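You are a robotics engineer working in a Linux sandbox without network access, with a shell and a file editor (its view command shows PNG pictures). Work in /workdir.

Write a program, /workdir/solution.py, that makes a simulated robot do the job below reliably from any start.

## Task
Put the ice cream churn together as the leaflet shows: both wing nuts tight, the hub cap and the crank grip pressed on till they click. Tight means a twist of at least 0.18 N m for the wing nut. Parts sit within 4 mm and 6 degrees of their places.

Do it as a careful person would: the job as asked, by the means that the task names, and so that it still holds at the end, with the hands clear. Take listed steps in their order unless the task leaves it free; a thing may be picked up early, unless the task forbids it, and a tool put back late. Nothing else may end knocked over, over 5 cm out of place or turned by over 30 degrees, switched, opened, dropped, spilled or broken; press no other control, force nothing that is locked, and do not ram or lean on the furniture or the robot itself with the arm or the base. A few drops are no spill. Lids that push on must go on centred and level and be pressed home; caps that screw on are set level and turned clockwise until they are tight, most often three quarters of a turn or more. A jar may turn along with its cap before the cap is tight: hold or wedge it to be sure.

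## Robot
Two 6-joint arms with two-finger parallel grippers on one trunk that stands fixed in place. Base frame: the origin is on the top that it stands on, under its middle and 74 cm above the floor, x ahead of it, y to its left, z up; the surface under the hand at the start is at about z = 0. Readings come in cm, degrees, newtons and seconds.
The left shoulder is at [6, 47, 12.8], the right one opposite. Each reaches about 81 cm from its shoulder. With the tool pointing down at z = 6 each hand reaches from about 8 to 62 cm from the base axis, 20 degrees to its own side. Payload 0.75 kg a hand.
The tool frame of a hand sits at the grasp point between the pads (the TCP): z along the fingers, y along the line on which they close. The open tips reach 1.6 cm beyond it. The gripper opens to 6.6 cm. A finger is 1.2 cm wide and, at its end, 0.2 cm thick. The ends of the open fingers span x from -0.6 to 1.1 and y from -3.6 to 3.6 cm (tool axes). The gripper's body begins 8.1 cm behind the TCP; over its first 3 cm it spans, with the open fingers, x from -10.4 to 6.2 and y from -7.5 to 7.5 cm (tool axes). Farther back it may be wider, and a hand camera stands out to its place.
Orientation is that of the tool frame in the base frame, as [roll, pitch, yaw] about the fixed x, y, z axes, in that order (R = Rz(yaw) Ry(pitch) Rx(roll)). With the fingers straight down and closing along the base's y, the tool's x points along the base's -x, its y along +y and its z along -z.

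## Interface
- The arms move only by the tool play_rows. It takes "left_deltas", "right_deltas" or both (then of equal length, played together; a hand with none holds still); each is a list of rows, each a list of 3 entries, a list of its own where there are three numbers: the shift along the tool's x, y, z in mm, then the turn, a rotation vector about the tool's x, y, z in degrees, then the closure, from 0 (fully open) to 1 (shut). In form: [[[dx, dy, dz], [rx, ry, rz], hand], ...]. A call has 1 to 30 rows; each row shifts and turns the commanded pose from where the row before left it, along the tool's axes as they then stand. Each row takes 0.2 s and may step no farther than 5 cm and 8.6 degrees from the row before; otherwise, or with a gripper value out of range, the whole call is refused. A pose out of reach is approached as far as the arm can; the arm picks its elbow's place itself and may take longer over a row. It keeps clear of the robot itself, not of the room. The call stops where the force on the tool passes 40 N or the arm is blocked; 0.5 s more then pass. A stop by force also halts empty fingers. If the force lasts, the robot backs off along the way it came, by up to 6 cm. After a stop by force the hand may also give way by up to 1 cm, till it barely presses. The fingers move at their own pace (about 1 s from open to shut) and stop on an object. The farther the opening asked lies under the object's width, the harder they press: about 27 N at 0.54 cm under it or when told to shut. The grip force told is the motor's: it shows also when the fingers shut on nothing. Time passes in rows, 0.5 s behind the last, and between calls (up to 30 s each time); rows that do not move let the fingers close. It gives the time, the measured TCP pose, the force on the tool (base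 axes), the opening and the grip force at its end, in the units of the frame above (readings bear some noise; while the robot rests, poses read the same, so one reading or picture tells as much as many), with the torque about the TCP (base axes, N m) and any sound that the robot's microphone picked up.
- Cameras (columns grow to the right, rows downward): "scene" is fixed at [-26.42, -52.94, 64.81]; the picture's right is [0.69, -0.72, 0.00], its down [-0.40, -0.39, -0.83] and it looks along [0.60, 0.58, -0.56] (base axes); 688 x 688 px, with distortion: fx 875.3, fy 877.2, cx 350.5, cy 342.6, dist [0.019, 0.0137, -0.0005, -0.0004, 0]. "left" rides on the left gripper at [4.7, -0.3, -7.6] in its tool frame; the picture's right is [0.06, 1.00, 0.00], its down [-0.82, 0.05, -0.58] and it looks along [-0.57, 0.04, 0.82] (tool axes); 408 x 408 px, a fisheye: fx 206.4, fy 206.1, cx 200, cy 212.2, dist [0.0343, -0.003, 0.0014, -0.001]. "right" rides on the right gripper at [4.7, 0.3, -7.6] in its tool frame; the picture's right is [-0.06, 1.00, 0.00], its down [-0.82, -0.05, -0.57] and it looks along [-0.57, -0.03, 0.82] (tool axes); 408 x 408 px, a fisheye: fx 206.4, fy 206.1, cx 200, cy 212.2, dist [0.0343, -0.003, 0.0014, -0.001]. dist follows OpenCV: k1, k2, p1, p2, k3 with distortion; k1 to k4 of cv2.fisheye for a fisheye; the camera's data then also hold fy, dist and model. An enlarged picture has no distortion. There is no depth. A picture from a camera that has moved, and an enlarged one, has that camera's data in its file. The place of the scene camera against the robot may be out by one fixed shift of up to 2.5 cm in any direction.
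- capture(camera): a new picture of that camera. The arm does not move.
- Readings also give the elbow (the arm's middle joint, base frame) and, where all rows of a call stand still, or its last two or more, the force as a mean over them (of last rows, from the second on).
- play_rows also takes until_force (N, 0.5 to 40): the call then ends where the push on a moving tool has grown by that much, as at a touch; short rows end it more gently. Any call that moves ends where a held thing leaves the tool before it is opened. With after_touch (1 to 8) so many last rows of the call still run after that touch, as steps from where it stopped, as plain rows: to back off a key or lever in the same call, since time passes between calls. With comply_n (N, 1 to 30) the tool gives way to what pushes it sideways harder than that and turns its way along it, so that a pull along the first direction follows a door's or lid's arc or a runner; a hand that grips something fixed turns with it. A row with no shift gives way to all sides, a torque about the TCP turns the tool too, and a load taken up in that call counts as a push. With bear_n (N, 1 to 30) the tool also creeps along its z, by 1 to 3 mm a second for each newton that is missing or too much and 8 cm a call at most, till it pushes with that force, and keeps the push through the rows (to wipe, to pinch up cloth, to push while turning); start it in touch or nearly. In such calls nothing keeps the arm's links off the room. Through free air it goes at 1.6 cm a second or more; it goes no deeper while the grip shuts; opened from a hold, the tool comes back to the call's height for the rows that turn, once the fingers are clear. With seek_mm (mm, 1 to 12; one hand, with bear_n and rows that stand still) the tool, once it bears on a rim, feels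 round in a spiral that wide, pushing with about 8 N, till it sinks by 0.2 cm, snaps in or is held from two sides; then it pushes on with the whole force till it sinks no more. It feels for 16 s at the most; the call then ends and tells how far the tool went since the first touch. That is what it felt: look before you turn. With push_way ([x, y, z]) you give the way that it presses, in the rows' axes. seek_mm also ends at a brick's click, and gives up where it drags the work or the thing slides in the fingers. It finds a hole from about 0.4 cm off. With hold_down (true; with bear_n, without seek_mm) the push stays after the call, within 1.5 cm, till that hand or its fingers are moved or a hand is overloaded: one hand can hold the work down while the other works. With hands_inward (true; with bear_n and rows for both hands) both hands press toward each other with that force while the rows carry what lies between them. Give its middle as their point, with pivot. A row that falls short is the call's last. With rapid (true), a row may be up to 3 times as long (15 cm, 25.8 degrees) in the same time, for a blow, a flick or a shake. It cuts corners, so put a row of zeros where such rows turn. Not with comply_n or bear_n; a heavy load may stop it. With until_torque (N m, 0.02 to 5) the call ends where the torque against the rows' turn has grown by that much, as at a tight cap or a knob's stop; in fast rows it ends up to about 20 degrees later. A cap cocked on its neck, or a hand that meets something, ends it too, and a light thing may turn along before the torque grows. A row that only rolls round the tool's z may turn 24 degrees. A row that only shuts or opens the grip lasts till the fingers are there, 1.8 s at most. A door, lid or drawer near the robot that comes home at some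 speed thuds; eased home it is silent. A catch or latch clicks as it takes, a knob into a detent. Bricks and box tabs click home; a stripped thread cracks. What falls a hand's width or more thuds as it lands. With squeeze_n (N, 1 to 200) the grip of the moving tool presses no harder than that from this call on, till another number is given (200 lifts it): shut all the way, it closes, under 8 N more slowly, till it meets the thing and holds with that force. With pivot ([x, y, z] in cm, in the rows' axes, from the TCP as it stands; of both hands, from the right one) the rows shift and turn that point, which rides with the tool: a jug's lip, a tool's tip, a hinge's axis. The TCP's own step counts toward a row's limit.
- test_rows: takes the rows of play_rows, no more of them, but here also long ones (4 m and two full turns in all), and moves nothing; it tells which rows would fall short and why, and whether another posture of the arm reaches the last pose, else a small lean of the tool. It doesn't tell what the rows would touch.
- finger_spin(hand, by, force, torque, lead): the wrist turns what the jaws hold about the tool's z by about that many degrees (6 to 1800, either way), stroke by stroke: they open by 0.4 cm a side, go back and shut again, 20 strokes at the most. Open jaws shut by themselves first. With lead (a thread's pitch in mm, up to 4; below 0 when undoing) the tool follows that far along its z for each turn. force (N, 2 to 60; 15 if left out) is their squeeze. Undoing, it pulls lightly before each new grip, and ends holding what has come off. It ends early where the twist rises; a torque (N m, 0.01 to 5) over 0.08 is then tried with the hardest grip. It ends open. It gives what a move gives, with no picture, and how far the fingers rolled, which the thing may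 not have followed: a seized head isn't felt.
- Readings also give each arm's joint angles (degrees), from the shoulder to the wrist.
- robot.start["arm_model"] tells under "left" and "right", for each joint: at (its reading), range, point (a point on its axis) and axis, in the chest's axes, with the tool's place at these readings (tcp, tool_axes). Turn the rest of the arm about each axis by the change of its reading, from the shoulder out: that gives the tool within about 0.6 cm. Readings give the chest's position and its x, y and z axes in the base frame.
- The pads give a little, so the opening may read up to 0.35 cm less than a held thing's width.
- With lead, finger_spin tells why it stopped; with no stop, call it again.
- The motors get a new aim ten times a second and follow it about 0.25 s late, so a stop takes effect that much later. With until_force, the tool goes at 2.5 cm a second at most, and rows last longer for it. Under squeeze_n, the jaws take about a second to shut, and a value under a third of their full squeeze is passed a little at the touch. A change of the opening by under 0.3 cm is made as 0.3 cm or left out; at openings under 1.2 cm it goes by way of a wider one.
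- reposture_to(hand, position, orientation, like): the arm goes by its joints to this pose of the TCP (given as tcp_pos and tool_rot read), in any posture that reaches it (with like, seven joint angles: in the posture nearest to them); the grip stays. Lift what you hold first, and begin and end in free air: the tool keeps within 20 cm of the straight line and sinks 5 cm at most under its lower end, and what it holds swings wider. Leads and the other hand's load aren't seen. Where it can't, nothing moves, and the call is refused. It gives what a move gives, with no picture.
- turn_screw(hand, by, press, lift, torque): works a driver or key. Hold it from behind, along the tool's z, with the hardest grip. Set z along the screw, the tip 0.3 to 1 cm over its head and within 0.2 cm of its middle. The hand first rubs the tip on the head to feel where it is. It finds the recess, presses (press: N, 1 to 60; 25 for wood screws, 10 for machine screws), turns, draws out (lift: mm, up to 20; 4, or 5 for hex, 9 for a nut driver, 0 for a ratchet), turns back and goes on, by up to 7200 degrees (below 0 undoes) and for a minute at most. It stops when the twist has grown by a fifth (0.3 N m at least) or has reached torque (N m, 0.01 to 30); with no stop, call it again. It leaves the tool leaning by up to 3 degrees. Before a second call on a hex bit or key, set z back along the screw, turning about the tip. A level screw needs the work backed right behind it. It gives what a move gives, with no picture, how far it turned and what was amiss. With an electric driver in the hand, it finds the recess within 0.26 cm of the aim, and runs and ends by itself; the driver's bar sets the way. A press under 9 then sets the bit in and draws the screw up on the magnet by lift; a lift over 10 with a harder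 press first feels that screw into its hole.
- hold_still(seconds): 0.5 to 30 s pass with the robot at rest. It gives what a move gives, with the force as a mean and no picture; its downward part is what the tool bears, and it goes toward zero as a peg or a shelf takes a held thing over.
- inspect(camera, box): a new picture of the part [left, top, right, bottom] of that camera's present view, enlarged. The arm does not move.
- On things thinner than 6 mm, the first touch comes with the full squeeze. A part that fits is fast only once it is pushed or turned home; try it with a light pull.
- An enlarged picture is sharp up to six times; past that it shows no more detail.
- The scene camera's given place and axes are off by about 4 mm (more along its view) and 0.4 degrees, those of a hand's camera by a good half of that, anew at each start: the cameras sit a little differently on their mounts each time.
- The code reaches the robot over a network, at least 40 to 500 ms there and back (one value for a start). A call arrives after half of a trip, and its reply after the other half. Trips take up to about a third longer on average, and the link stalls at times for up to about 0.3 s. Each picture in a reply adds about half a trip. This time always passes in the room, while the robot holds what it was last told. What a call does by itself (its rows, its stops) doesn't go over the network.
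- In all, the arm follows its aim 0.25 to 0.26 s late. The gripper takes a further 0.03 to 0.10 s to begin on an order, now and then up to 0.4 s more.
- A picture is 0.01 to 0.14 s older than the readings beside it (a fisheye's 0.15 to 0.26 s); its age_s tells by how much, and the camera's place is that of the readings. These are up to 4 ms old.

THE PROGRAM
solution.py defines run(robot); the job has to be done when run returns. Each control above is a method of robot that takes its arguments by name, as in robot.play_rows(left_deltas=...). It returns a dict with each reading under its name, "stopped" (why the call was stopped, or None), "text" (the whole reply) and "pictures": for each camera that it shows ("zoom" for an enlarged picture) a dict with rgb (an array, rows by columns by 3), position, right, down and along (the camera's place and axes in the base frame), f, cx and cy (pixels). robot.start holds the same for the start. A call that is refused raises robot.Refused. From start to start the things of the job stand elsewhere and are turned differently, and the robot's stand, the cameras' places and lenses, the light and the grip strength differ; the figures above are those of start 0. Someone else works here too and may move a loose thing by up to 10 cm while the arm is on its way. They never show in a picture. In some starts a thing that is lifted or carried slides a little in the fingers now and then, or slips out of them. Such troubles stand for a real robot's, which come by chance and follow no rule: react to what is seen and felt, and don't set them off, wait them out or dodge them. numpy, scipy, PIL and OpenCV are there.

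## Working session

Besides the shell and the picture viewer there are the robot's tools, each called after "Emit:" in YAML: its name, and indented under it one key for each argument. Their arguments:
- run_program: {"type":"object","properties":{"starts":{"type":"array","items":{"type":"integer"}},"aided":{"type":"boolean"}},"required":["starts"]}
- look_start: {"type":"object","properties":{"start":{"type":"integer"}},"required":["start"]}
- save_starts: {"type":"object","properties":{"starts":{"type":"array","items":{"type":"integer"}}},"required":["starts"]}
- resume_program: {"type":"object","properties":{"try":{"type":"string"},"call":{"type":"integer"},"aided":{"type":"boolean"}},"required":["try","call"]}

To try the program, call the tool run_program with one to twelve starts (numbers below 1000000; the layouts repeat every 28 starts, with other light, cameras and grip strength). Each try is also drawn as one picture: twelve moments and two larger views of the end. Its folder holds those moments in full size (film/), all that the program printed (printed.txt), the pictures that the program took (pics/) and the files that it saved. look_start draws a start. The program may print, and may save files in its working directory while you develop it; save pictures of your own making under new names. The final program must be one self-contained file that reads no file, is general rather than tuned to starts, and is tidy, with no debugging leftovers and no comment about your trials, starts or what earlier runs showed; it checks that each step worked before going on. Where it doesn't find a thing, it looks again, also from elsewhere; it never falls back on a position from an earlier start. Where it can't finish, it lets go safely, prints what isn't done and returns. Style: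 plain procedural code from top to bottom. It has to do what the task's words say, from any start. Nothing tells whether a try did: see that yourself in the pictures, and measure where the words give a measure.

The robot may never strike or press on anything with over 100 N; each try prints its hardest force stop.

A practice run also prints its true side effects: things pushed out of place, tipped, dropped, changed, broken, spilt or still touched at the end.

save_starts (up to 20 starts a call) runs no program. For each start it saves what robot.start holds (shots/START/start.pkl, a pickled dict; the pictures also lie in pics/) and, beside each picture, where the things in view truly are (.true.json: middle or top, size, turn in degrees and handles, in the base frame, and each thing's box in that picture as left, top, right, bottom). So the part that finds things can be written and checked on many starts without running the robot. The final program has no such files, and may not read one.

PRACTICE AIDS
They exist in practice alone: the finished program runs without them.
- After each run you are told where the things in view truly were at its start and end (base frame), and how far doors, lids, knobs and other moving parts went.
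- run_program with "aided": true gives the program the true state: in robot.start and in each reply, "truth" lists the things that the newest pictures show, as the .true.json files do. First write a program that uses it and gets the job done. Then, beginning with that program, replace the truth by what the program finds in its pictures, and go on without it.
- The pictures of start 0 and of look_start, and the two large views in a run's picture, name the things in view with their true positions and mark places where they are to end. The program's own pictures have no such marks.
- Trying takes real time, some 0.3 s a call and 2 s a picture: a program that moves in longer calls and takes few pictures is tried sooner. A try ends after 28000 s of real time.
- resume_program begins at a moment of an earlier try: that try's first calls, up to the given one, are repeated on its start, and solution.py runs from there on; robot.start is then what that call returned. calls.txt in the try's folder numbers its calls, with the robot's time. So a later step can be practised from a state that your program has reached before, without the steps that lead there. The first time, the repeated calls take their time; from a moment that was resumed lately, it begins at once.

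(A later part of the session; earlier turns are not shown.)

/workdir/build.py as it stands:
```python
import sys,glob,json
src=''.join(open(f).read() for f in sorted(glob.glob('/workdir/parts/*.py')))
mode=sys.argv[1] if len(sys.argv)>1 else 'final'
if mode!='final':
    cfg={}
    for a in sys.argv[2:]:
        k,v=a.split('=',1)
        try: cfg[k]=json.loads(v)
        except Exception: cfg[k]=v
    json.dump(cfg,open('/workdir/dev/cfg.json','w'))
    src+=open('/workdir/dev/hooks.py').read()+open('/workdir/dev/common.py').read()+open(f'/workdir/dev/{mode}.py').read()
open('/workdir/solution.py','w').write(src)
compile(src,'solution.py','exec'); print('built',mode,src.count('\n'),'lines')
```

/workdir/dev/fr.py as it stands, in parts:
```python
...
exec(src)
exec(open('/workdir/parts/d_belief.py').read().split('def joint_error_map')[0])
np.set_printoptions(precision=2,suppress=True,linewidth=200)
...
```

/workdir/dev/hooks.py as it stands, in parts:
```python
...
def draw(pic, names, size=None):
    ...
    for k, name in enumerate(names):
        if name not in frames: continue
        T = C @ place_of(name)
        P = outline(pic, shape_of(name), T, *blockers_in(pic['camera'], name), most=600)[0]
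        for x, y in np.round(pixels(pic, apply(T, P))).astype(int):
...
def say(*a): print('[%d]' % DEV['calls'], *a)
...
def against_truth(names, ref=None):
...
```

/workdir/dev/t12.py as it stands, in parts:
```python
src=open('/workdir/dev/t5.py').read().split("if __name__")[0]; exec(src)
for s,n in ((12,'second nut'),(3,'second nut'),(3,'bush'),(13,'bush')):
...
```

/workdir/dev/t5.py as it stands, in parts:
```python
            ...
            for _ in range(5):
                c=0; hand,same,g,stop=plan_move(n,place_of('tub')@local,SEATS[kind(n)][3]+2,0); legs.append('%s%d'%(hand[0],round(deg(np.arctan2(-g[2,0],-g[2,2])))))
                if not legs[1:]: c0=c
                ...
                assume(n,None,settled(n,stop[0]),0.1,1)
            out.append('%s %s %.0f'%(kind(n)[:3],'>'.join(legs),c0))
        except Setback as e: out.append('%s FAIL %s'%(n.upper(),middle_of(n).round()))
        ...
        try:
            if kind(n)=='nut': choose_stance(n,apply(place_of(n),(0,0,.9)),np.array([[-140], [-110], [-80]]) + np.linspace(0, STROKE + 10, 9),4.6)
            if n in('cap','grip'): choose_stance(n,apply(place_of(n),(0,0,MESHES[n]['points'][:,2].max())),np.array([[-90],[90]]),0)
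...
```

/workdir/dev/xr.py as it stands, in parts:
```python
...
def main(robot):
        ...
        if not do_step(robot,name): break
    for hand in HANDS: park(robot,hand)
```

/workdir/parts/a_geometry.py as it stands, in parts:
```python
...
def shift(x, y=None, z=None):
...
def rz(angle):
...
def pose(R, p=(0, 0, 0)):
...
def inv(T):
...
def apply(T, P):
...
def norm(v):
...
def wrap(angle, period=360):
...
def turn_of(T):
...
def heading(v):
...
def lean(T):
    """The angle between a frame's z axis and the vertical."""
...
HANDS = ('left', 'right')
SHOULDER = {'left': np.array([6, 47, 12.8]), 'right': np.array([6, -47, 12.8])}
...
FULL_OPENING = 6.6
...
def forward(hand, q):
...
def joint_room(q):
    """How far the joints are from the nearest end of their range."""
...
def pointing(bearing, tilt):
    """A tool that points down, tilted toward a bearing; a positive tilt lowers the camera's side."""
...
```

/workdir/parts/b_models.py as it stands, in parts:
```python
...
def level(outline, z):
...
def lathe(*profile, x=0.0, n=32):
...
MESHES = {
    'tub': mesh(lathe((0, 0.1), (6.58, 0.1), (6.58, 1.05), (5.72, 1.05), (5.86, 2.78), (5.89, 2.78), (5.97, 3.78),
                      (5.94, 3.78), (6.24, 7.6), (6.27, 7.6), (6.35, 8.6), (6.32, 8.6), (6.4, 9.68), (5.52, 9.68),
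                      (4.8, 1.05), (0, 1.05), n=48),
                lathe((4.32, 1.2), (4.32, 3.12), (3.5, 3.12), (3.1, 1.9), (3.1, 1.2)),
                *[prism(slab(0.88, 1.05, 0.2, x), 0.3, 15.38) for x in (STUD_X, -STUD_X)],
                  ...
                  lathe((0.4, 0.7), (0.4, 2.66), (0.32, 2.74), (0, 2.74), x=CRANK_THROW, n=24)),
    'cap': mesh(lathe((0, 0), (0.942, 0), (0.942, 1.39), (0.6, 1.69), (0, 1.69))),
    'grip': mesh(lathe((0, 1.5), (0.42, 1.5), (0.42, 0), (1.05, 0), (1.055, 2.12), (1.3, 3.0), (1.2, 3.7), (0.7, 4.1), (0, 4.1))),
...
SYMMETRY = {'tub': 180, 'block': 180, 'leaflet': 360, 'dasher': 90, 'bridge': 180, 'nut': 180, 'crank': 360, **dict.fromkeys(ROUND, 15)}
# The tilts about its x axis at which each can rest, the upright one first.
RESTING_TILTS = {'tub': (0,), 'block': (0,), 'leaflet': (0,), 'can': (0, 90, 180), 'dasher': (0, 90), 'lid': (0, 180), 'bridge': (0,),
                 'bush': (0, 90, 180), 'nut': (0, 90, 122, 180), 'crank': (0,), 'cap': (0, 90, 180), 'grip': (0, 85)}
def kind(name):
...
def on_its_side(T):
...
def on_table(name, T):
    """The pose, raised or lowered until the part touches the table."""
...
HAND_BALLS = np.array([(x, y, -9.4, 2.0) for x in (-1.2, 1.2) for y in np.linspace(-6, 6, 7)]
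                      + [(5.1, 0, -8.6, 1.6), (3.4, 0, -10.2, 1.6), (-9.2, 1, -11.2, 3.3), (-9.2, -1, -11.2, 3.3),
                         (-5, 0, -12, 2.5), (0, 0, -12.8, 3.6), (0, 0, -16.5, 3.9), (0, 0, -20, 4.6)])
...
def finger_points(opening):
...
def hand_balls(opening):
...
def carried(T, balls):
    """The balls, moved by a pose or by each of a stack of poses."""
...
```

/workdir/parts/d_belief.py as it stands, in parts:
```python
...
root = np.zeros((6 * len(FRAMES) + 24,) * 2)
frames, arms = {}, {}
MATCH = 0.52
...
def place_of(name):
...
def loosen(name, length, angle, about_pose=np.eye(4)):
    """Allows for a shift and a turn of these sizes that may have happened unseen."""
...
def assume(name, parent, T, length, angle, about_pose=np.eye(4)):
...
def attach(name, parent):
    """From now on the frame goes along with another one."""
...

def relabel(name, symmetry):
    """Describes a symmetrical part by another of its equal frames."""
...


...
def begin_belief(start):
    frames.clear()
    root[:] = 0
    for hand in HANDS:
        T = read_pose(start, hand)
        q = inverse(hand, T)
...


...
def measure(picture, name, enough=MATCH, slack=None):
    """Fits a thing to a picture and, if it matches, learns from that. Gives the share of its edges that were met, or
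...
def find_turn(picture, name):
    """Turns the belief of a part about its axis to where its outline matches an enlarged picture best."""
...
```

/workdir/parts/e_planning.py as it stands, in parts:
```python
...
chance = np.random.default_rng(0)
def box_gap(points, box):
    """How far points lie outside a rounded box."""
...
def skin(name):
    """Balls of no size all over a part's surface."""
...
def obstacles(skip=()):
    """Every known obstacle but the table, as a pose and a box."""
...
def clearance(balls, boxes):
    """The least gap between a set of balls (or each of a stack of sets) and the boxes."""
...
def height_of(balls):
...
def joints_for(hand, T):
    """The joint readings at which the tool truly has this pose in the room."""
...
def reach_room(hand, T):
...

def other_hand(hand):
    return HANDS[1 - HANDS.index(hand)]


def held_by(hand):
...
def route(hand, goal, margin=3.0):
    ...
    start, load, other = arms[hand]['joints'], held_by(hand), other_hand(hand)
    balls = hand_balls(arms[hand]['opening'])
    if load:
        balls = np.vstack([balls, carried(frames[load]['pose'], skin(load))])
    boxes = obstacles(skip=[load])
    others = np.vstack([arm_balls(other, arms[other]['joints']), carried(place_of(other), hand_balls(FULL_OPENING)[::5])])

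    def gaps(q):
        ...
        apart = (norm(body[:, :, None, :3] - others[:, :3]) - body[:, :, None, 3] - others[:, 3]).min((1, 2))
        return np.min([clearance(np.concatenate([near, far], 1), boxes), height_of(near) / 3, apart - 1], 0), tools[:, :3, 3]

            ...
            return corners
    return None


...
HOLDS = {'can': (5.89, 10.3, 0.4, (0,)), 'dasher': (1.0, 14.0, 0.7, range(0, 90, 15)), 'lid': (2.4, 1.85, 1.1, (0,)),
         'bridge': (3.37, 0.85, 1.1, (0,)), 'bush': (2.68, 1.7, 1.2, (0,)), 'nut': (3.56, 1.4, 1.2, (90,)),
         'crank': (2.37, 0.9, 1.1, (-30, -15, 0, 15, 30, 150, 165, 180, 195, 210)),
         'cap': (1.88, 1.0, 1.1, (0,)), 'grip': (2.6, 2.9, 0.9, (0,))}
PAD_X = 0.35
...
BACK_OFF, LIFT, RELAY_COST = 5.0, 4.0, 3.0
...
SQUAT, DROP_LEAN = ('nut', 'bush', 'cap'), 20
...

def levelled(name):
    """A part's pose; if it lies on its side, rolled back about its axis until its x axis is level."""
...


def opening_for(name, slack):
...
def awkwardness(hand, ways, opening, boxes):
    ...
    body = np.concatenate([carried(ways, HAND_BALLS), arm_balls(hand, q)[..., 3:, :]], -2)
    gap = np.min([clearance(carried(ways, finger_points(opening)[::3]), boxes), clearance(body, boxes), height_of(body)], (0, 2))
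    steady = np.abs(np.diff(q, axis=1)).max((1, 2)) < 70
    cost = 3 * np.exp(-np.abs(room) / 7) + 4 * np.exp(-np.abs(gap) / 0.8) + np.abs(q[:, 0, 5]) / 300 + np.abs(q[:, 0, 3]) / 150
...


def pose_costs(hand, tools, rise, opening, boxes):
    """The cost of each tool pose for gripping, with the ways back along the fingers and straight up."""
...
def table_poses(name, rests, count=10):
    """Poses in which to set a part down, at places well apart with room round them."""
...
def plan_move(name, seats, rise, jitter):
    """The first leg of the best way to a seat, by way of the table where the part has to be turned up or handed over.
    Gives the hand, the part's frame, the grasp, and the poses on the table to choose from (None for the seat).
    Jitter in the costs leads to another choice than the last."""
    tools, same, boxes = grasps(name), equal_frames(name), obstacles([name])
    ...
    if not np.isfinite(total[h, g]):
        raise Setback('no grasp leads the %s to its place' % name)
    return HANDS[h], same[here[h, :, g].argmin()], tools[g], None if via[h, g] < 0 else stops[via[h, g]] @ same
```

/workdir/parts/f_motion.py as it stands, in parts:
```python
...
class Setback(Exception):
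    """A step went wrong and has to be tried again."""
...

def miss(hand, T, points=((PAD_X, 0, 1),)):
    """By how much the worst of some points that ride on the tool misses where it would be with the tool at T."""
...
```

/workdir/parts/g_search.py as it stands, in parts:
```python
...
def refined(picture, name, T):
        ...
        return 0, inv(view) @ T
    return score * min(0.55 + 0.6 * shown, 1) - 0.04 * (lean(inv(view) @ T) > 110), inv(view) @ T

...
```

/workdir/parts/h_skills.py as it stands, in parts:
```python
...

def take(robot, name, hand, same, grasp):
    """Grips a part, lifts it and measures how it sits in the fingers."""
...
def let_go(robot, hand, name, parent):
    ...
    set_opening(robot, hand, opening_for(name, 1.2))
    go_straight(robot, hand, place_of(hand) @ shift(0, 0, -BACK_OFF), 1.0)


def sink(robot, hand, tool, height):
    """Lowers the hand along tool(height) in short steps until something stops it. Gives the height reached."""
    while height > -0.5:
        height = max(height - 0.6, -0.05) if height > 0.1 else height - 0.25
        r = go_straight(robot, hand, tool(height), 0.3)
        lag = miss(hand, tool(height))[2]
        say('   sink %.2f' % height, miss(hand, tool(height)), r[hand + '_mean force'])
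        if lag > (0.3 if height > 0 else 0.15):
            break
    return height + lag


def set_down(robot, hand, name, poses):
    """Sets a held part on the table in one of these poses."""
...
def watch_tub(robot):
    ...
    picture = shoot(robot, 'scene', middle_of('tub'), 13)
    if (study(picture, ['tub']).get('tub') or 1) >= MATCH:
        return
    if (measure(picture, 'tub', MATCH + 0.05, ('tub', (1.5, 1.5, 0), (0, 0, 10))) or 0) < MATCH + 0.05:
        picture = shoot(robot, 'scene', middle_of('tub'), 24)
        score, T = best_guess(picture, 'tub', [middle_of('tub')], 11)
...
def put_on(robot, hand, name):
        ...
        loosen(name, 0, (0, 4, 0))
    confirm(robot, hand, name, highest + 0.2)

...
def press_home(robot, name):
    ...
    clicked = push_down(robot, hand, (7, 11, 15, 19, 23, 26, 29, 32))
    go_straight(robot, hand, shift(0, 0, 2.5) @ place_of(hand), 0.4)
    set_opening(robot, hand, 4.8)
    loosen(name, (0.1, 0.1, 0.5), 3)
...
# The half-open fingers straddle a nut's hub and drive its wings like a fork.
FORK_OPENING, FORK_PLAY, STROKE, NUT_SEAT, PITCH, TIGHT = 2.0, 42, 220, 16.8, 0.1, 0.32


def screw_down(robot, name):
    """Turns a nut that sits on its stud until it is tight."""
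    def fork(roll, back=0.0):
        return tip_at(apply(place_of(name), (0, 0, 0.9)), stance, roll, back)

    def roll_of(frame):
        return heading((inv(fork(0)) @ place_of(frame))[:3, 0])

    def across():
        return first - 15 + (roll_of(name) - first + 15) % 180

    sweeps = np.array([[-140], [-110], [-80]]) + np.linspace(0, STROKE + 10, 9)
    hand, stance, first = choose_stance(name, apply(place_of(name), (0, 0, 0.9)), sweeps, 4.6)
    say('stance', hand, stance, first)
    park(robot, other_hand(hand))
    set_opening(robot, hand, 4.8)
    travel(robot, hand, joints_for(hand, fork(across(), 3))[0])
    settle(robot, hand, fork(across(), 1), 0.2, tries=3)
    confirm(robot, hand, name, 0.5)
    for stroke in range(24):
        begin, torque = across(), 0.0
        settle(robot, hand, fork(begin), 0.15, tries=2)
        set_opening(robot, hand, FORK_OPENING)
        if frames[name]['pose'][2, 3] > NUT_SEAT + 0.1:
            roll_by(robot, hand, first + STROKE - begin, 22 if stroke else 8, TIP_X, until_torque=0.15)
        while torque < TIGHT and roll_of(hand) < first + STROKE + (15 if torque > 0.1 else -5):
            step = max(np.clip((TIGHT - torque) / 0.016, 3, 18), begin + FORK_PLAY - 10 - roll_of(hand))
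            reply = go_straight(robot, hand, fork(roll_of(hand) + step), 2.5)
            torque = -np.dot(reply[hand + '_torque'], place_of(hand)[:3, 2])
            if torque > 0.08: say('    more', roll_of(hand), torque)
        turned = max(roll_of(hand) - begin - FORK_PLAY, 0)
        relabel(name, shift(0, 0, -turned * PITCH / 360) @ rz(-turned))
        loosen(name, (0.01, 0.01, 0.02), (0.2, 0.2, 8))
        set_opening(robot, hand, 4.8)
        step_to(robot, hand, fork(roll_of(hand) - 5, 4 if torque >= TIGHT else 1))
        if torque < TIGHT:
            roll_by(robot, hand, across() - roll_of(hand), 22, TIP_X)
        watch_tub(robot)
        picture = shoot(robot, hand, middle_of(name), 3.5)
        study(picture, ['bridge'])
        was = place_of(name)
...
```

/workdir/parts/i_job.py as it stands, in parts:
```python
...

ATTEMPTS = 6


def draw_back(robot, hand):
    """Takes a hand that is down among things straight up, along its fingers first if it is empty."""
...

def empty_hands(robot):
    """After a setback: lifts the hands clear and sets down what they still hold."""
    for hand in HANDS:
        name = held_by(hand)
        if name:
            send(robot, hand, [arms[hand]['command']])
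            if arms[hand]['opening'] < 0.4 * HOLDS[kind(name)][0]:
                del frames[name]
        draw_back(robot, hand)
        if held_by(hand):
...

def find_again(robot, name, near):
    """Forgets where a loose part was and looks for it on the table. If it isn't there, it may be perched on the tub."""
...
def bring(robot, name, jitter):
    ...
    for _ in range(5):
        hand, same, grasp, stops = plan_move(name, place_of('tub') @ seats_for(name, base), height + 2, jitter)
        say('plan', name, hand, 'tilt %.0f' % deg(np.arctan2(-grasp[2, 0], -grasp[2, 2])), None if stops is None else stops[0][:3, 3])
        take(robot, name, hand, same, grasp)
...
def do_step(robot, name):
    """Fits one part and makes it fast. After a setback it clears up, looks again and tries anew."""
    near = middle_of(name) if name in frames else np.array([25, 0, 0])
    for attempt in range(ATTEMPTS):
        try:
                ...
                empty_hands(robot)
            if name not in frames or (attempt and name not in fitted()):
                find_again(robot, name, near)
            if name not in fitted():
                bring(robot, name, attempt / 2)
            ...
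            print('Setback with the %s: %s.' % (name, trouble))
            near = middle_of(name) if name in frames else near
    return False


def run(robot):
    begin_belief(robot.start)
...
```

```bash
cd /workdir; cat > dev/p1.py <<'E'
import re
def sub(f,a,b,n=1):
    p='/workdir/parts/'+f; s=open(p).read()
    assert s.count(a)==n,(f,a,s.count(a)); open(p,'w').write(s.replace(a,b))
def func(f,name,new):
    p='/workdir/parts/'+f; s=open(p).read()
    m=re.search(r'^def '+name+r'\(.*?(?=\n\n\n|\Z)',s,re.S|re.M); assert m,name
    open(p,'w').write(s[:m.start()]+new.strip('\n')+('\n' if m.end()==len(s) else '')+s[m.end():])
E
cat > dev/p2.py <<'E'
exec(open('/workdir/dev/p1.py').read())
# models
sub('b_models.py',"'can': (0, 90, 180), 'dasher'","'can': (0, 90), 'dasher'")
sub('b_models.py',"lathe((0, 0), (0.942, 0), (0.942, 1.39)","lathe((0, 0.9), (0.34, 0.9), (0.34, 0), (0.942, 0), (0.942, 1.39)")
sub('g_search.py',"- 0.04 * (lean(","- 0.08 * (lean(")
# planning
func('e_planning.py','levelled','''
def levelled(name, share=1.0):
    """A part's pose; if it lies on its side, rolled back about its axis (by a share of the way) until its x axis is level."""
    T = place_of(name)
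    return T @ rz(share * wrap(heading(T[2]) + 90, SYMMETRY[kind(name)])) if on_its_side(T) else T
''')
sub('e_planning.py','''def other_hand(hand):''','''def foot_gap(hand, q, balls):
    """How far balls on the hand stay from the zone round the arm's foot that the robot keeps it out of."""
    balls = carried(shift(-SHOULDER[hand] * (1, 1, 0)) @ forward(hand, q), balls)
    return (box_gap(balls[..., :3], (-0.7, 11.5, 10.3, 9.0, -5, 9.5)) - balls[..., 3]).min(-1)


def other_hand(hand):''')
sub('e_planning.py','''        return np.min([clearance(np.concatenate([near, far], 1), boxes), height_of(near) / 3, apart - 1], 0), tools[:, :3, 3]''',
'''        gap = np.min([clearance(np.concatenate([near, far], 1), boxes), height_of(near) / 3, apart - 1, foot_gap(hand, q, bare) + 1], 0)
        return gap, tools[:, :3, 3]''')
sub('e_planning.py','''    balls = hand_balls(arms[hand]['opening'])
    if load:
        balls = np.vstack([balls, carried(frames[load]['pose'], skin(load))])
''','''    bare = hand_balls(arms[hand]['opening'])
    balls = np.vstack([bare, carried(frames[load]['pose'], skin(load))]) if load else bare
''')
sub('e_planning.py','''    gap = np.min([clearance(carried(ways, finger_points(opening)[::3]), boxes), clearance(body, boxes), height_of(body)], (0, 2))
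''','''    fingers = finger_points(opening)[::3]
    gap = np.min([clearance(carried(ways, fingers), boxes), clearance(body, boxes), height_of(body),
                  foot_gap(hand, q, np.vstack([fingers, HAND_BALLS]))], (0, 2))
''')
sub('e_planning.py','''    Gives the hand, the part's frame, the grasp, and the poses on the table to choose from (None for the seat).
    Jitter in the costs leads to another choice than the last."""''','''    Gives the hand, the part's frame, the grasp, and the poses on the table to choose from (None for the seat);
    or None if there is no way. Jitter in the costs leads to another choice than the last."""''')
sub('e_planning.py','''        raise Setback('no grasp leads the %s to its place' % name)
''','''        return None
''')
open('/workdir/parts/e_planning.py','a').write('''

def plan_pinch(name, jitter):
    """A move into the open for a small part that lies where no proper grasp fits: it is pinched whichever way it can be."""
    bearings, tilts = [a.ravel() for a in np.meshgrid(np.arange(0, 360, 15), np.arange(-45, 46, 9))]
    tools = shift(middle_of(name)) @ pointing(bearings, tilts) @ shift(-PAD_X, 0, -1.1)
    costs = np.array([pose_costs(hand, tools, LIFT, opening_for(name, 1.3), obstacles([name])) for hand in HANDS])
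    h, g = np.unravel_index((costs + jitter * chance.random(costs.shape)).argmin(), costs.shape)
    if kind(name) not in SQUAT or not np.isfinite(costs[h, g]):
        raise Setback('no grasp leads the %s to its place' % name)
    attitudes = [on_table(name, rz(yaw) @ pose(place_of(name))) for yaw in (0, 15, 30)]
    return HANDS[h], np.eye(4), inv(levelled(name, 0.4)) @ tools[g], np.array(table_poses(name, attitudes))
''')
# motion
sub('f_motion.py','''def miss(hand, T,''','''def retreat(robot, hand, step):
    """Moves the tool by a step in the room, or by as much of it as the arm can."""
    way = shift(np.linspace(0, 1, 13)[1:, None] * step) @ place_of(hand)
    count = np.argmin(np.r_[reach_room(hand, way) > -2, False])
    if count and joint_room(arms[hand]['joints']) > -4:
        go_straight(robot, hand, way[count - 1], 1.0)


def miss(hand, T,''')
func('f_motion.py','roll_by','''
def roll_by(robot, hand, angle, pace, **options):
    """Turns the last joint alone."""
    count = int(abs(angle) / pace) + 1
    arms[hand]['command'] = arms[hand]['command'] @ rz(angle)
    rows = [[[0, 0, 0], [0, 0, float(angle / count * (k < count))], arms[hand]['closure']] for k in range(min(count + 2, 30))]
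    return play(robot, hand, rows, **options)
''')
# belief
sub('d_belief.py','frames, arms = {}, {}','frames, arms, last_places = {}, {}, {}')
sub('d_belief.py','''def relabel(name, symmetry):''','''def forget(name):
    last_places[name] = place_of(name)
    del frames[name]


def relabel(name, symmetry):''')
sub('d_belief.py','''    frames.clear()
    root[:] = 0
''','''    frames.clear()
    last_places.clear()
    root[:] = 0
''')
# skills
func('h_skills.py','take','''
def take(robot, name, hand, same, grasp, anyhow=False):
    """Grips a part, lifts it and measures how it sits in the fingers."""
    def tool(back):
        T = levelled(name, 0.4 if kind(name) == 'nut' else 1) @ grasp
        lowest = height_of(carried(T, finger_points(width)))
        to_table = lowest < 0.08 or (kind(name) == 'nut' and lean(place_of(name)) > 45 and lowest < 1)
        return T @ shift(0, 0, to_table * (lowest - 0.08) / -T[2, 2] - back)

    relabel(name, same)
    width, height = HOLDS[kind(name)][:2]
    park(robot, other_hand(hand))
    set_opening(robot, hand, opening_for(name, 2.2))
    travel(robot, hand, joints_for(hand, tool(BACK_OFF))[0])
    for back in (BACK_OFF, 2.5):
        settle(robot, hand, tool(back), 0.4)
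        if look(robot, hand, [name, *landmarks(name)], apply(place_of(name), (0, 0, height)), 3.5, back > 3)[name] < 0.5:
            forget(name)
            middle = apply(last_places[name], MESHES[kind(name)]['middle'])
            if kind(name) not in LARGE:
                recognise(shoot(robot, hand, middle, 5), [name], middle * (1, 1, 0) + (0, 0, 0.5))
            raise Setback('the %s is not as it was' % name)
        set_opening(robot, hand, opening_for(name, 1.3))
    settle(robot, hand, tool(0.6), 0.12)
    settle(robot, hand, tool(0), 0.12, tries=2)
    if norm(miss(hand, tool(0))) > 0.6:
        loosen(name, (0.5, 0.5, 0.5), 5)
        raise Setback('the hand does not get to the %s' % name)
    set_opening(robot, hand, 0)
    if not (0.5 if anyhow else width - 0.6) < arms[hand]['opening'] < width + 0.3:
        forget(name)
        raise Setback('the fingers missed the %s' % name)
    attach(name, hand)
    anchor = apply(frames[name]['pose'], (0, 0, height))
    assume(name, hand, shift(0, -anchor[1], 0) @ frames[name]['pose'], (0.2, 0.04, 0.2), (2, 4, 3), inv(frames[name]['pose']) @ shift(anchor))
    if anyhow:
        loosen(name, 0.3, (3, 3, 20), grip_point(name))
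    elif kind(name) == 'nut':
        loosen(name, 0, (0, 0, 10))
    _, _, seat, entry, _, _ = SEATS[kind(name)]
    lowest = height_of(carried(place_of(name), skin(name)))
    retreat(robot, hand, (0, 0, LIFT if lowest < 1.5 else max(seat + entry + 2 - lowest, 1)))
    look(robot, hand, [name], apply(place_of(name), (0, 0, height)), 3.5)
''')
sub('h_skills.py','''    go_straight(robot, hand, place_of(hand) @ shift(0, 0, -BACK_OFF), 1.0)
''','''    retreat(robot, hand, -BACK_OFF * place_of(hand)[:3, 2])
''')
func('h_skills.py','sink','''
def sink(robot, hand, tool, height):
    """Lowers the hand along tool(height) in short steps until something stops it. Gives the height reached."""
    pushes = []
    while height > -0.5:
        height = max(height - 0.6, -0.05) if height > 0.1 else height - 0.25
        pushes.append(go_straight(robot, hand, tool(height), 0.3)[hand + '_mean force'][2])
        lag = miss(hand, tool(height))[2]
        say('   sink %.2f' % height, miss(hand, tool(height)), pushes[-1])
        if lag > (0.3 if height > 0 else 0.15) or (height < 0 and pushes[-1] > pushes[0] + 9):
            break
    return height + lag
''')
sub('h_skills.py','''    if (study(picture, ['tub']).get('tub') or 1) >= MATCH:
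        return
    if (measure(picture, 'tub', MATCH + 0.05, ('tub', (1.5, 1.5, 0), (0, 0, 10))) or 0) < MATCH + 0.05:
''','''    plain = study(picture, ['tub']).get('tub')
    if plain is None:
        return
    pushed = measure(picture, 'tub', max(plain, MATCH) + 0.04, ('tub', (1.3, 1.3, 0), (0, 0, 9))) or 0
    if pushed > plain + 0.04: say('  tub pushed', plain, pushed)
    if plain < MATCH and pushed < MATCH + 0.04:
''')
func('h_skills.py','confirm','''
def shows(robot, hand, name):
    """Is a part on the churn to be seen about where it is believed to be?"""
    height = MESHES[kind(name)]['points'][:, 2].max() - 0.8
    if look_at_churn(robot, hand, name, height) >= MATCH:
        return True
    loosen(name, (0.25, 0.25, 0.7), 6)
    find_turn(shoot(robot, hand, middle_of(name), 3.5), name)
    return look_at_churn(robot, hand, name, height) >= MATCH


def seated(name):
    off = off_seat(name)
    say('  seated?', name, off[:3, 3], 'lean %.1f' % lean(off), 'turn %.1f' % heading(off[:3, 0]))
    return norm(off[:2, 3]) < 0.6 and off[2, 3] < SEATS[kind(name)][5] + 0.2 and lean(off) < 12


def confirm(robot, hand, name):
    """Makes sure that a part is on its seat."""
    if not shows(robot, hand, name):
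        forget(name)
        raise Setback('the %s is not to be seen on its seat' % name)
    if not seated(name):
        attach(name, None)
        raise Setback('the %s is not on its seat' % name)
''')
sub('h_skills.py','confirm(robot, hand, name, highest + 0.2)','confirm(robot, hand, name)')
func('h_skills.py','tip_at','''
def tip_at(point, stance, roll, back=0.0, x=TIP_X):
    """The tool's pose with its fingertips at a point; a stance is the bearing and the tilt of the tool."""
    return shift(point) @ pointing(*stance) @ rz(roll) @ shift(-x, 0, -1.6 - back)
''')
sub('h_skills.py','''    go_straight(robot, hand, shift(0, 0, 2.5) @ place_of(hand), 0.4)
''','''    step_to(robot, hand, shift(0, 0, 0.8) @ place_of(hand), 0.3)
    retreat(robot, hand, (0, 0, 1.7))
''')
sub('h_skills.py','FORK_OPENING, FORK_PLAY, STROKE, NUT_SEAT, PITCH, TIGHT = 2.0, 42, 220, 16.8, 0.1, 0.32','FORK_OPENING, CLEAR_OPENING, FORK_PLAY, STROKE = 2.15, 5.3, 43, 230\nNUT_SEAT, PITCH, TIGHT = 16.8, 0.1, 0.32')
func('h_skills.py','screw_down','''
def screw_down(robot, name):
    """Turns a nut that sits on its stud until it is tight: in swift strokes of the last joint while it runs free,
    then in short steps with both fingers bearing evenly on the wings."""
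    def fork(roll, back=0.0, x=TIP_X):
        return tip_at(apply(place_of(name), (0, 0, 0.6 + stance[1] / 50)), stance, roll, back, x)

    def roll_of(frame):
        return heading((inv(fork(0)) @ place_of(frame))[:3, 0])

    def across():
        return first - 15 + (roll_of(name) - first + 15) % 180

    sweeps = np.array([[-145], [-115], [-85]]) + np.linspace(0, STROKE + 10, 9)
    hand, stance, first = choose_stance(name, apply(place_of(name), (0, 0, 0.9)), sweeps, CLEAR_OPENING)
    say('stance', hand, stance, first)
    park(robot, other_hand(hand))
    set_opening(robot, hand, CLEAR_OPENING)
    travel(robot, hand, joints_for(hand, fork(across(), 3))[0])
    settle(robot, hand, fork(across(), 1.3), 0.2, tries=3)
    confirm(robot, hand, name)
    free = True
    for stroke in range(28):
        free = free and frames[name]['pose'][2, 3] > NUT_SEAT + 0.15
        begin, torque, x = across(), 0.0, 0 if free else TIP_X
        roll_by(robot, hand, begin - roll_of(hand), 22)
        settle(robot, hand, fork(begin, 0, x), 0.15, [(x, 0, 1.6)], tries=3)
        say('    fork', miss(hand, fork(begin, 0, x), [(x, 0, 1.6)]), 'free', free, 'begin %.0f' % begin)
        set_opening(robot, hand, FORK_OPENING)
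        stopped = not free or roll_by(robot, hand, first + STROKE - begin, 20 if stroke else 9, until_torque=0.15)['stopped']
        while stopped and torque < TIGHT and roll_of(hand) < first + STROKE + (15 if torque > 0.1 else -5):
            step = max(np.clip((TIGHT - torque) / 0.016, 3, 18), begin + FORK_PLAY - 10 - roll_of(hand))
            reply = go_straight(robot, hand, fork(roll_of(hand) + step), 2.5)
            torque = -np.dot(reply[hand + '_torque'], place_of(hand)[:3, 2])
            if torque > 0.08: say('    more', roll_of(hand), torque)
        turned = max(roll_of(hand) - begin - FORK_PLAY, 0)
        relabel(name, shift(0, 0, -turned * PITCH / 360) @ rz(-turned))
        loosen(name, (0.01, 0.01, 0.02), (0.2, 0.2, 8))
        if torque > 0.1:
            go_straight(robot, hand, fork(roll_of(hand) - 8), 2.5)
        set_opening(robot, hand, CLEAR_OPENING)
        watch_tub(robot)
        picture = shoot(robot, hand, middle_of(name), 3.5)
        study(picture, ['bridge'])
        was = place_of(name)
        find_turn(picture, name)
        if (study(picture, [name]).get(name) or 0) < MATCH:
            confirm(robot, hand, name)
        say('  nut z %.2f' % frames[name]['pose'][2, 3], 'coasted %.0f' % wrap(heading((inv(was) @ place_of(name))[:3, 0]), 180)); against_truth([name], 'tub')
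        if torque >= TIGHT and frames[name]['pose'][2, 3] < NUT_SEAT + 0.25:
            return retreat(robot, hand, -4 * place_of(hand)[:3, 2])
    raise Setback('the %s does not get tight' % name)
''')
# job
func('i_job.py','draw_back','''
def over_tub(T):
    return 'tub' in frames and norm((T - place_of('tub'))[:2, 3]) < 13


def draw_back(robot, hand):
    """Takes a hand that is down among things straight up, along its fingers first if it is empty."""
    load = held_by(hand)
    if not load and place_of(hand)[2, 3] < (26 if over_tub(place_of(hand)) else 16):
        set_opening(robot, hand, min(max(arms[hand]['opening'] + 1.0, 3.0), FULL_OPENING))
        retreat(robot, hand, -2.5 * place_of(hand)[:3, 2])
    lowest = height_of(carried(place_of(load), skin(load))) if load else place_of(hand)[2, 3] - 2
    rise = (22 if over_tub(place_of(hand)) else 6) - lowest
    if rise > 1:
        retreat(robot, hand, (0, 0, rise))
''')
sub('i_job.py','''            if arms[hand]['opening'] < 0.4 * HOLDS[kind(name)][0]:
                del frames[name]
''','''            if arms[hand]['opening'] < 0.5:
                forget(name)
''')
func('i_job.py','find_again','''
def find_on_churn(robot, name):
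    """Looks whether a part that was lost over the tub is on one of its seats, or still where it was."""
    watch_tub(robot)
    was = inv(place_of('tub')) @ last_places[name]
    seats = sorted(seats_for(name, SEATS[kind(name)][1]), key=lambda T: norm((T - was)[:3, 3]) + norm(turn_of(inv(T) @ was)) / 100)
    for T in (seats[0], was):
        point = apply(place_of('tub') @ T, (0, 0, 0)) * (1, 1, 0) + (0, 0, 23)
        hand, stance, roll = choose_stance(name, point, np.array([[-90], [0], [90]]), FULL_OPENING)
        park(robot, other_hand(hand))
        set_opening(robot, hand, FULL_OPENING)
        travel(robot, hand, joints_for(hand, tip_at(point, stance, roll))[0])
        assume(name, 'tub', T, (0.15, 0.15, 0.4), 4)
        if shows(robot, hand, name):
            return seated(name) or attach(name, None)
        del frames[name]


def find_again(robot, name):
    """Looks for a lost part, beginning where it was last seen."""
    was = last_places.get(name, shift(25, 0, 0))
    if over_tub(was) and was[2, 3] > 1.5:
        find_on_churn(robot, name)
    if name not in frames and not find(robot, [name], was[:3, 3]):
        raise Setback('the %s is nowhere to be seen' % name)
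''')
sub('i_job.py','''        hand, same, grasp, stops = plan_move(name, place_of('tub') @ seats_for(name, base), height + 2, jitter)
''','''        plan = plan_move(name, place_of('tub') @ seats_for(name, base), height + 2, jitter)
        hand, same, grasp, stops = plan or plan_pinch(name, jitter)
''')
sub('i_job.py','take(robot, name, hand, same, grasp)','take(robot, name, hand, same, grasp, anyhow=not plan)')
sub('i_job.py','''    near = middle_of(name) if name in frames else np.array([25, 0, 0])
''','')
sub('i_job.py','''            if name not in frames or (attempt and name not in fitted()):
                find_again(robot, name, near)
''','''            if name not in frames:
                find_again(robot, name)
''')
sub('i_job.py','''            near = middle_of(name) if name in frames else near
''','')
sub('i_job.py','ATTEMPTS = 6','ATTEMPTS = 8')
sub('i_job.py','''def run(robot):''','''def stand_clear(robot):
    for _ in range(3):
        try:
            empty_hands(robot)
            for hand in HANDS:
                park(robot, hand)
            return
        except (Setback, robot.Refused) as trouble:
            print('Setback in standing clear: %s.' % trouble)


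def run(robot):''')
sub('i_job.py','''    empty_hands(robot)
    for hand in HANDS:
        park(robot, hand)
    print(''','''    stand_clear(robot)
    print(''')
E
python dev/p2.py && python - <<'E'
import re
p='/workdir/dev/t5.py'; s=open(p).read()
s=s.replace("c=0; hand,same,g,stop=plan_move(n,place_of('tub')@local,SEATS[kind(n)][3]+2,0); legs.append('%s%d'%(hand[0],","c=0; pl=plan_move(n,place_of('tub')@local,SEATS[kind(n)][3]+2,0); hand,same,g,stop=pl or plan_pinch(n,0); legs.append(('' if pl else 'PINCH')+'%s%d'%(hand[0],")
s=s.replace("if kind(n)=='nut': choose_stance(n,apply(place_of(n),(0,0,.9)),np.array([[-140], [-110], [-80]]) + np.linspace(0, STROKE + 10, 9),4.6)","if kind(n)=='nut': out.append('s%d'%choose_stance(n,apply(place_of(n),(0,0,.9)),np.array([[-145], [-115], [-85]]) + np.linspace(0, STROKE + 10, 9),5.3)[1][1])")
s=s.replace("out.append('%s %s %.0f'%(kind(n)[:3],'>'.join(legs),c0))","out.append('%s %s'%(kind(n)[:3],'>'.join(legs)))")
open(p,'w').write(s)
p='/workdir/dev/xr.py'; s=open(p).read()
s=s.replace("    for hand in HANDS: park(robot,hand)","    stand_clear(robot)")
open(p,'w').write(s)
E
cat >> dev/t15.py <<'E'
E
python - <<'E'
exec(open('/workdir/dev/lib.py').read())
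D=pickle.load(open('/workdir/runs/032_start9/probe.pkl','rb')); S=SHOULDER['right']
A=[d for d in D if norm((d[0][:3,3]-S)[:2])<22 and ('every row' in d[3] or 'another posture' in d[3] or ("robot's body" in d[3]))]
y=np.array([("robot's body" in d[3] and 'no clear' in d[3]) for d in A])
g=np.array([foot_gap('right',d[1],hand_balls(6.6*(1-d[2]))) for d in A])
for lo,hi in ((-9,-1),(-1,-.5),(-.5,0),(0,.5),(.5,1),(1,2),(2,9)):
    m=(g>lo)&(g<=hi); print(lo,hi,m.sum(),'bad',y[m].sum())
E
(python dev/t5.py "range(0,28,2)" > /tmp/t5a.txt 2>&1 &); python dev/t5.py "range(1,28,2)" > /tmp/t5b.txt 2>&1; sleep 20; cat /tmp/t5a.txt /tmp/t5b.txt
```

```text
-9 -1 289 bad 282
-1 -0.5 30 bad 23
-0.5 0 38 bad 18
0 0.5 32 bad 3
0.5 1 30 bad 1
1 2 52 bad 1
2 9 91 bad 0
0 6s can l10|das l10|lid l10|bri r10|bus r20|nut r52|s0|nut r52|s0|cra l10|cap r20|gri r52
2 11s can l10|das l10|lid l0|bri l28|bus l0|nut l-54|s0|nut l-80>r52|s0|cra l10|cap l10|gri l-54
4 16s can l10|das l20|lid l10|bri r28|bus l10|nut r110>r52|s0|nut l60>l10|s0|cra l10|cap r28|gri r52
6 6s can l10|das l20|lid l10|bri r36|bus l0|nut l-45|s0|nut r-38|s0|cra r20|cap r20|gri l-54
8 15s can l20|das r28|lid r20|bri r10|bus l28|nut r100>l-54|s0|nut r-45|s0|cra r10|cap r28|gri l-80>l52
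10 11s can l36|das l45|lid r10|bri r10|bus l36|nut l-90>r-45|s0|nut r52|s12|cra r10|cap r10|gri r-54
12 14s can l10|das l20|lid l10|bri r0|bus l10|nut r-54|s0|nut PINCHr-117>r-45|s6|cra r10|cap r10|gri r100>r52
14 14s can l20|das l28|lid r10|bri r20|bus r0|nut r-54|s0|nut r-62>r10|s0|cra r0|cap r10|gri r118>r52
16 11s can l10|das l20|lid l10|bri r45|bus l10|nut r-45|s0|nut l-62>l10|s0|cra r28|cap r20|gri r52
18 11s can l10|das l20|lid l0|bri r20|bus l0|nut r-70>r-54|s0|nut r52|s0|cra r10|cap r10|gri r-54
20 6s can l20|das l28|lid l20|bri r10|bus l20|nut r52|s6|nut r-45|s0|cra r-10|cap r10|gri r52
22 12s can l10|das l20|lid l10|bri r36|bus l10|nut r52|s12|nut l70>l10|s0|cra l20|cap r36|gri r52
24 24s can l10|das l10|lid l10|bri r0>l10|bus l20|nut r110>l-45|s0|nut r-90>r-45|s0|cra r0>l10|cap r36|gri r52
26 6s can l10|das l20|lid l10|bri r10|bus r20|nut l-45|s6|nut r52|s0|cra r10|cap r10|gri r-30
1 6s can l10|das l10|lid l0|bri l45|bus l10|nut l-45|s0|nut r52|s0|cra r36|cap l0|gri r52
3 12s can l10|das l20|lid l10|bri l28|bus l10|nut r52|s0|nut PINCHr63>l-45|s0|cra r-20|cap r20|gri r52
5 12s can l10>r10|das r20|lid r36|bri r10|bus r20|nut r52|s0|nut r70>r10|s0|cra r10|cap r0|gri l-54
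7 17s can l10|das l10|lid l0|bri l20|bus l0|nut l100>r-45|s0|nut l70>l10|s0|cra l0|cap r36|gri l-54
9 14s can l0|das l20|lid l10|bri r10|bus l-10|nut l-54|s0|nut r90>r52|s0|cra r36|cap r10|gri r100>r52
11 10s can l0|das l10|lid l0|bri l10|bus l-10|nut l-54|s0|nut l-54|s0|cra r20>l10|cap l28|gri l52
13 11s can l20|das l28|lid l20|bri r28|bus l20|nut r52|s6|nut r126>l-45|s18|cra r20|cap l20|gri r52
15 19s can l10|das l20|lid l10|bri r20|bus l10|nut l-110>l-45|s0|nut r-90>r-45|s0|cra l10|cap r20|gri r110>r52
17 12s can l10|das l20|lid l10|bri r10|bus l10|nut l-110>l-45|s0|nut r-38|s0|cra r20|cap r10|gri r-45
19 12s can l10|das l10|lid l0|bri r45|bus l0|nut l-90>l-45|s0|nut r52>l10|s0|cra l20|cap l10|gri l-54
21 10s can l10|das l20|lid l20|bri r28|bus l52|nut r52|s0|nut r52|s0|cra r28|cap r28|gri r-90>r52
23 6s can l10|das l20|lid l10|bri r20|bus l10|nut r52|s0|nut l-54|s6|cra r10|cap r10|gri r52
25 11s can l10|das l10|lid l0|bri r36|bus l0|nut l-62>l10|s0|nut r-45|s0|cra r36|cap l10|gri l52
27 17s can l10|das l28|lid l20|bri r20|bus l20|nut r100>r52|s12|nut r110>r-45|s0|cra r20|cap r20|gri r52
```

```bash
cd /workdir; python build.py xr
```

```text
built xr 2049 lines
```

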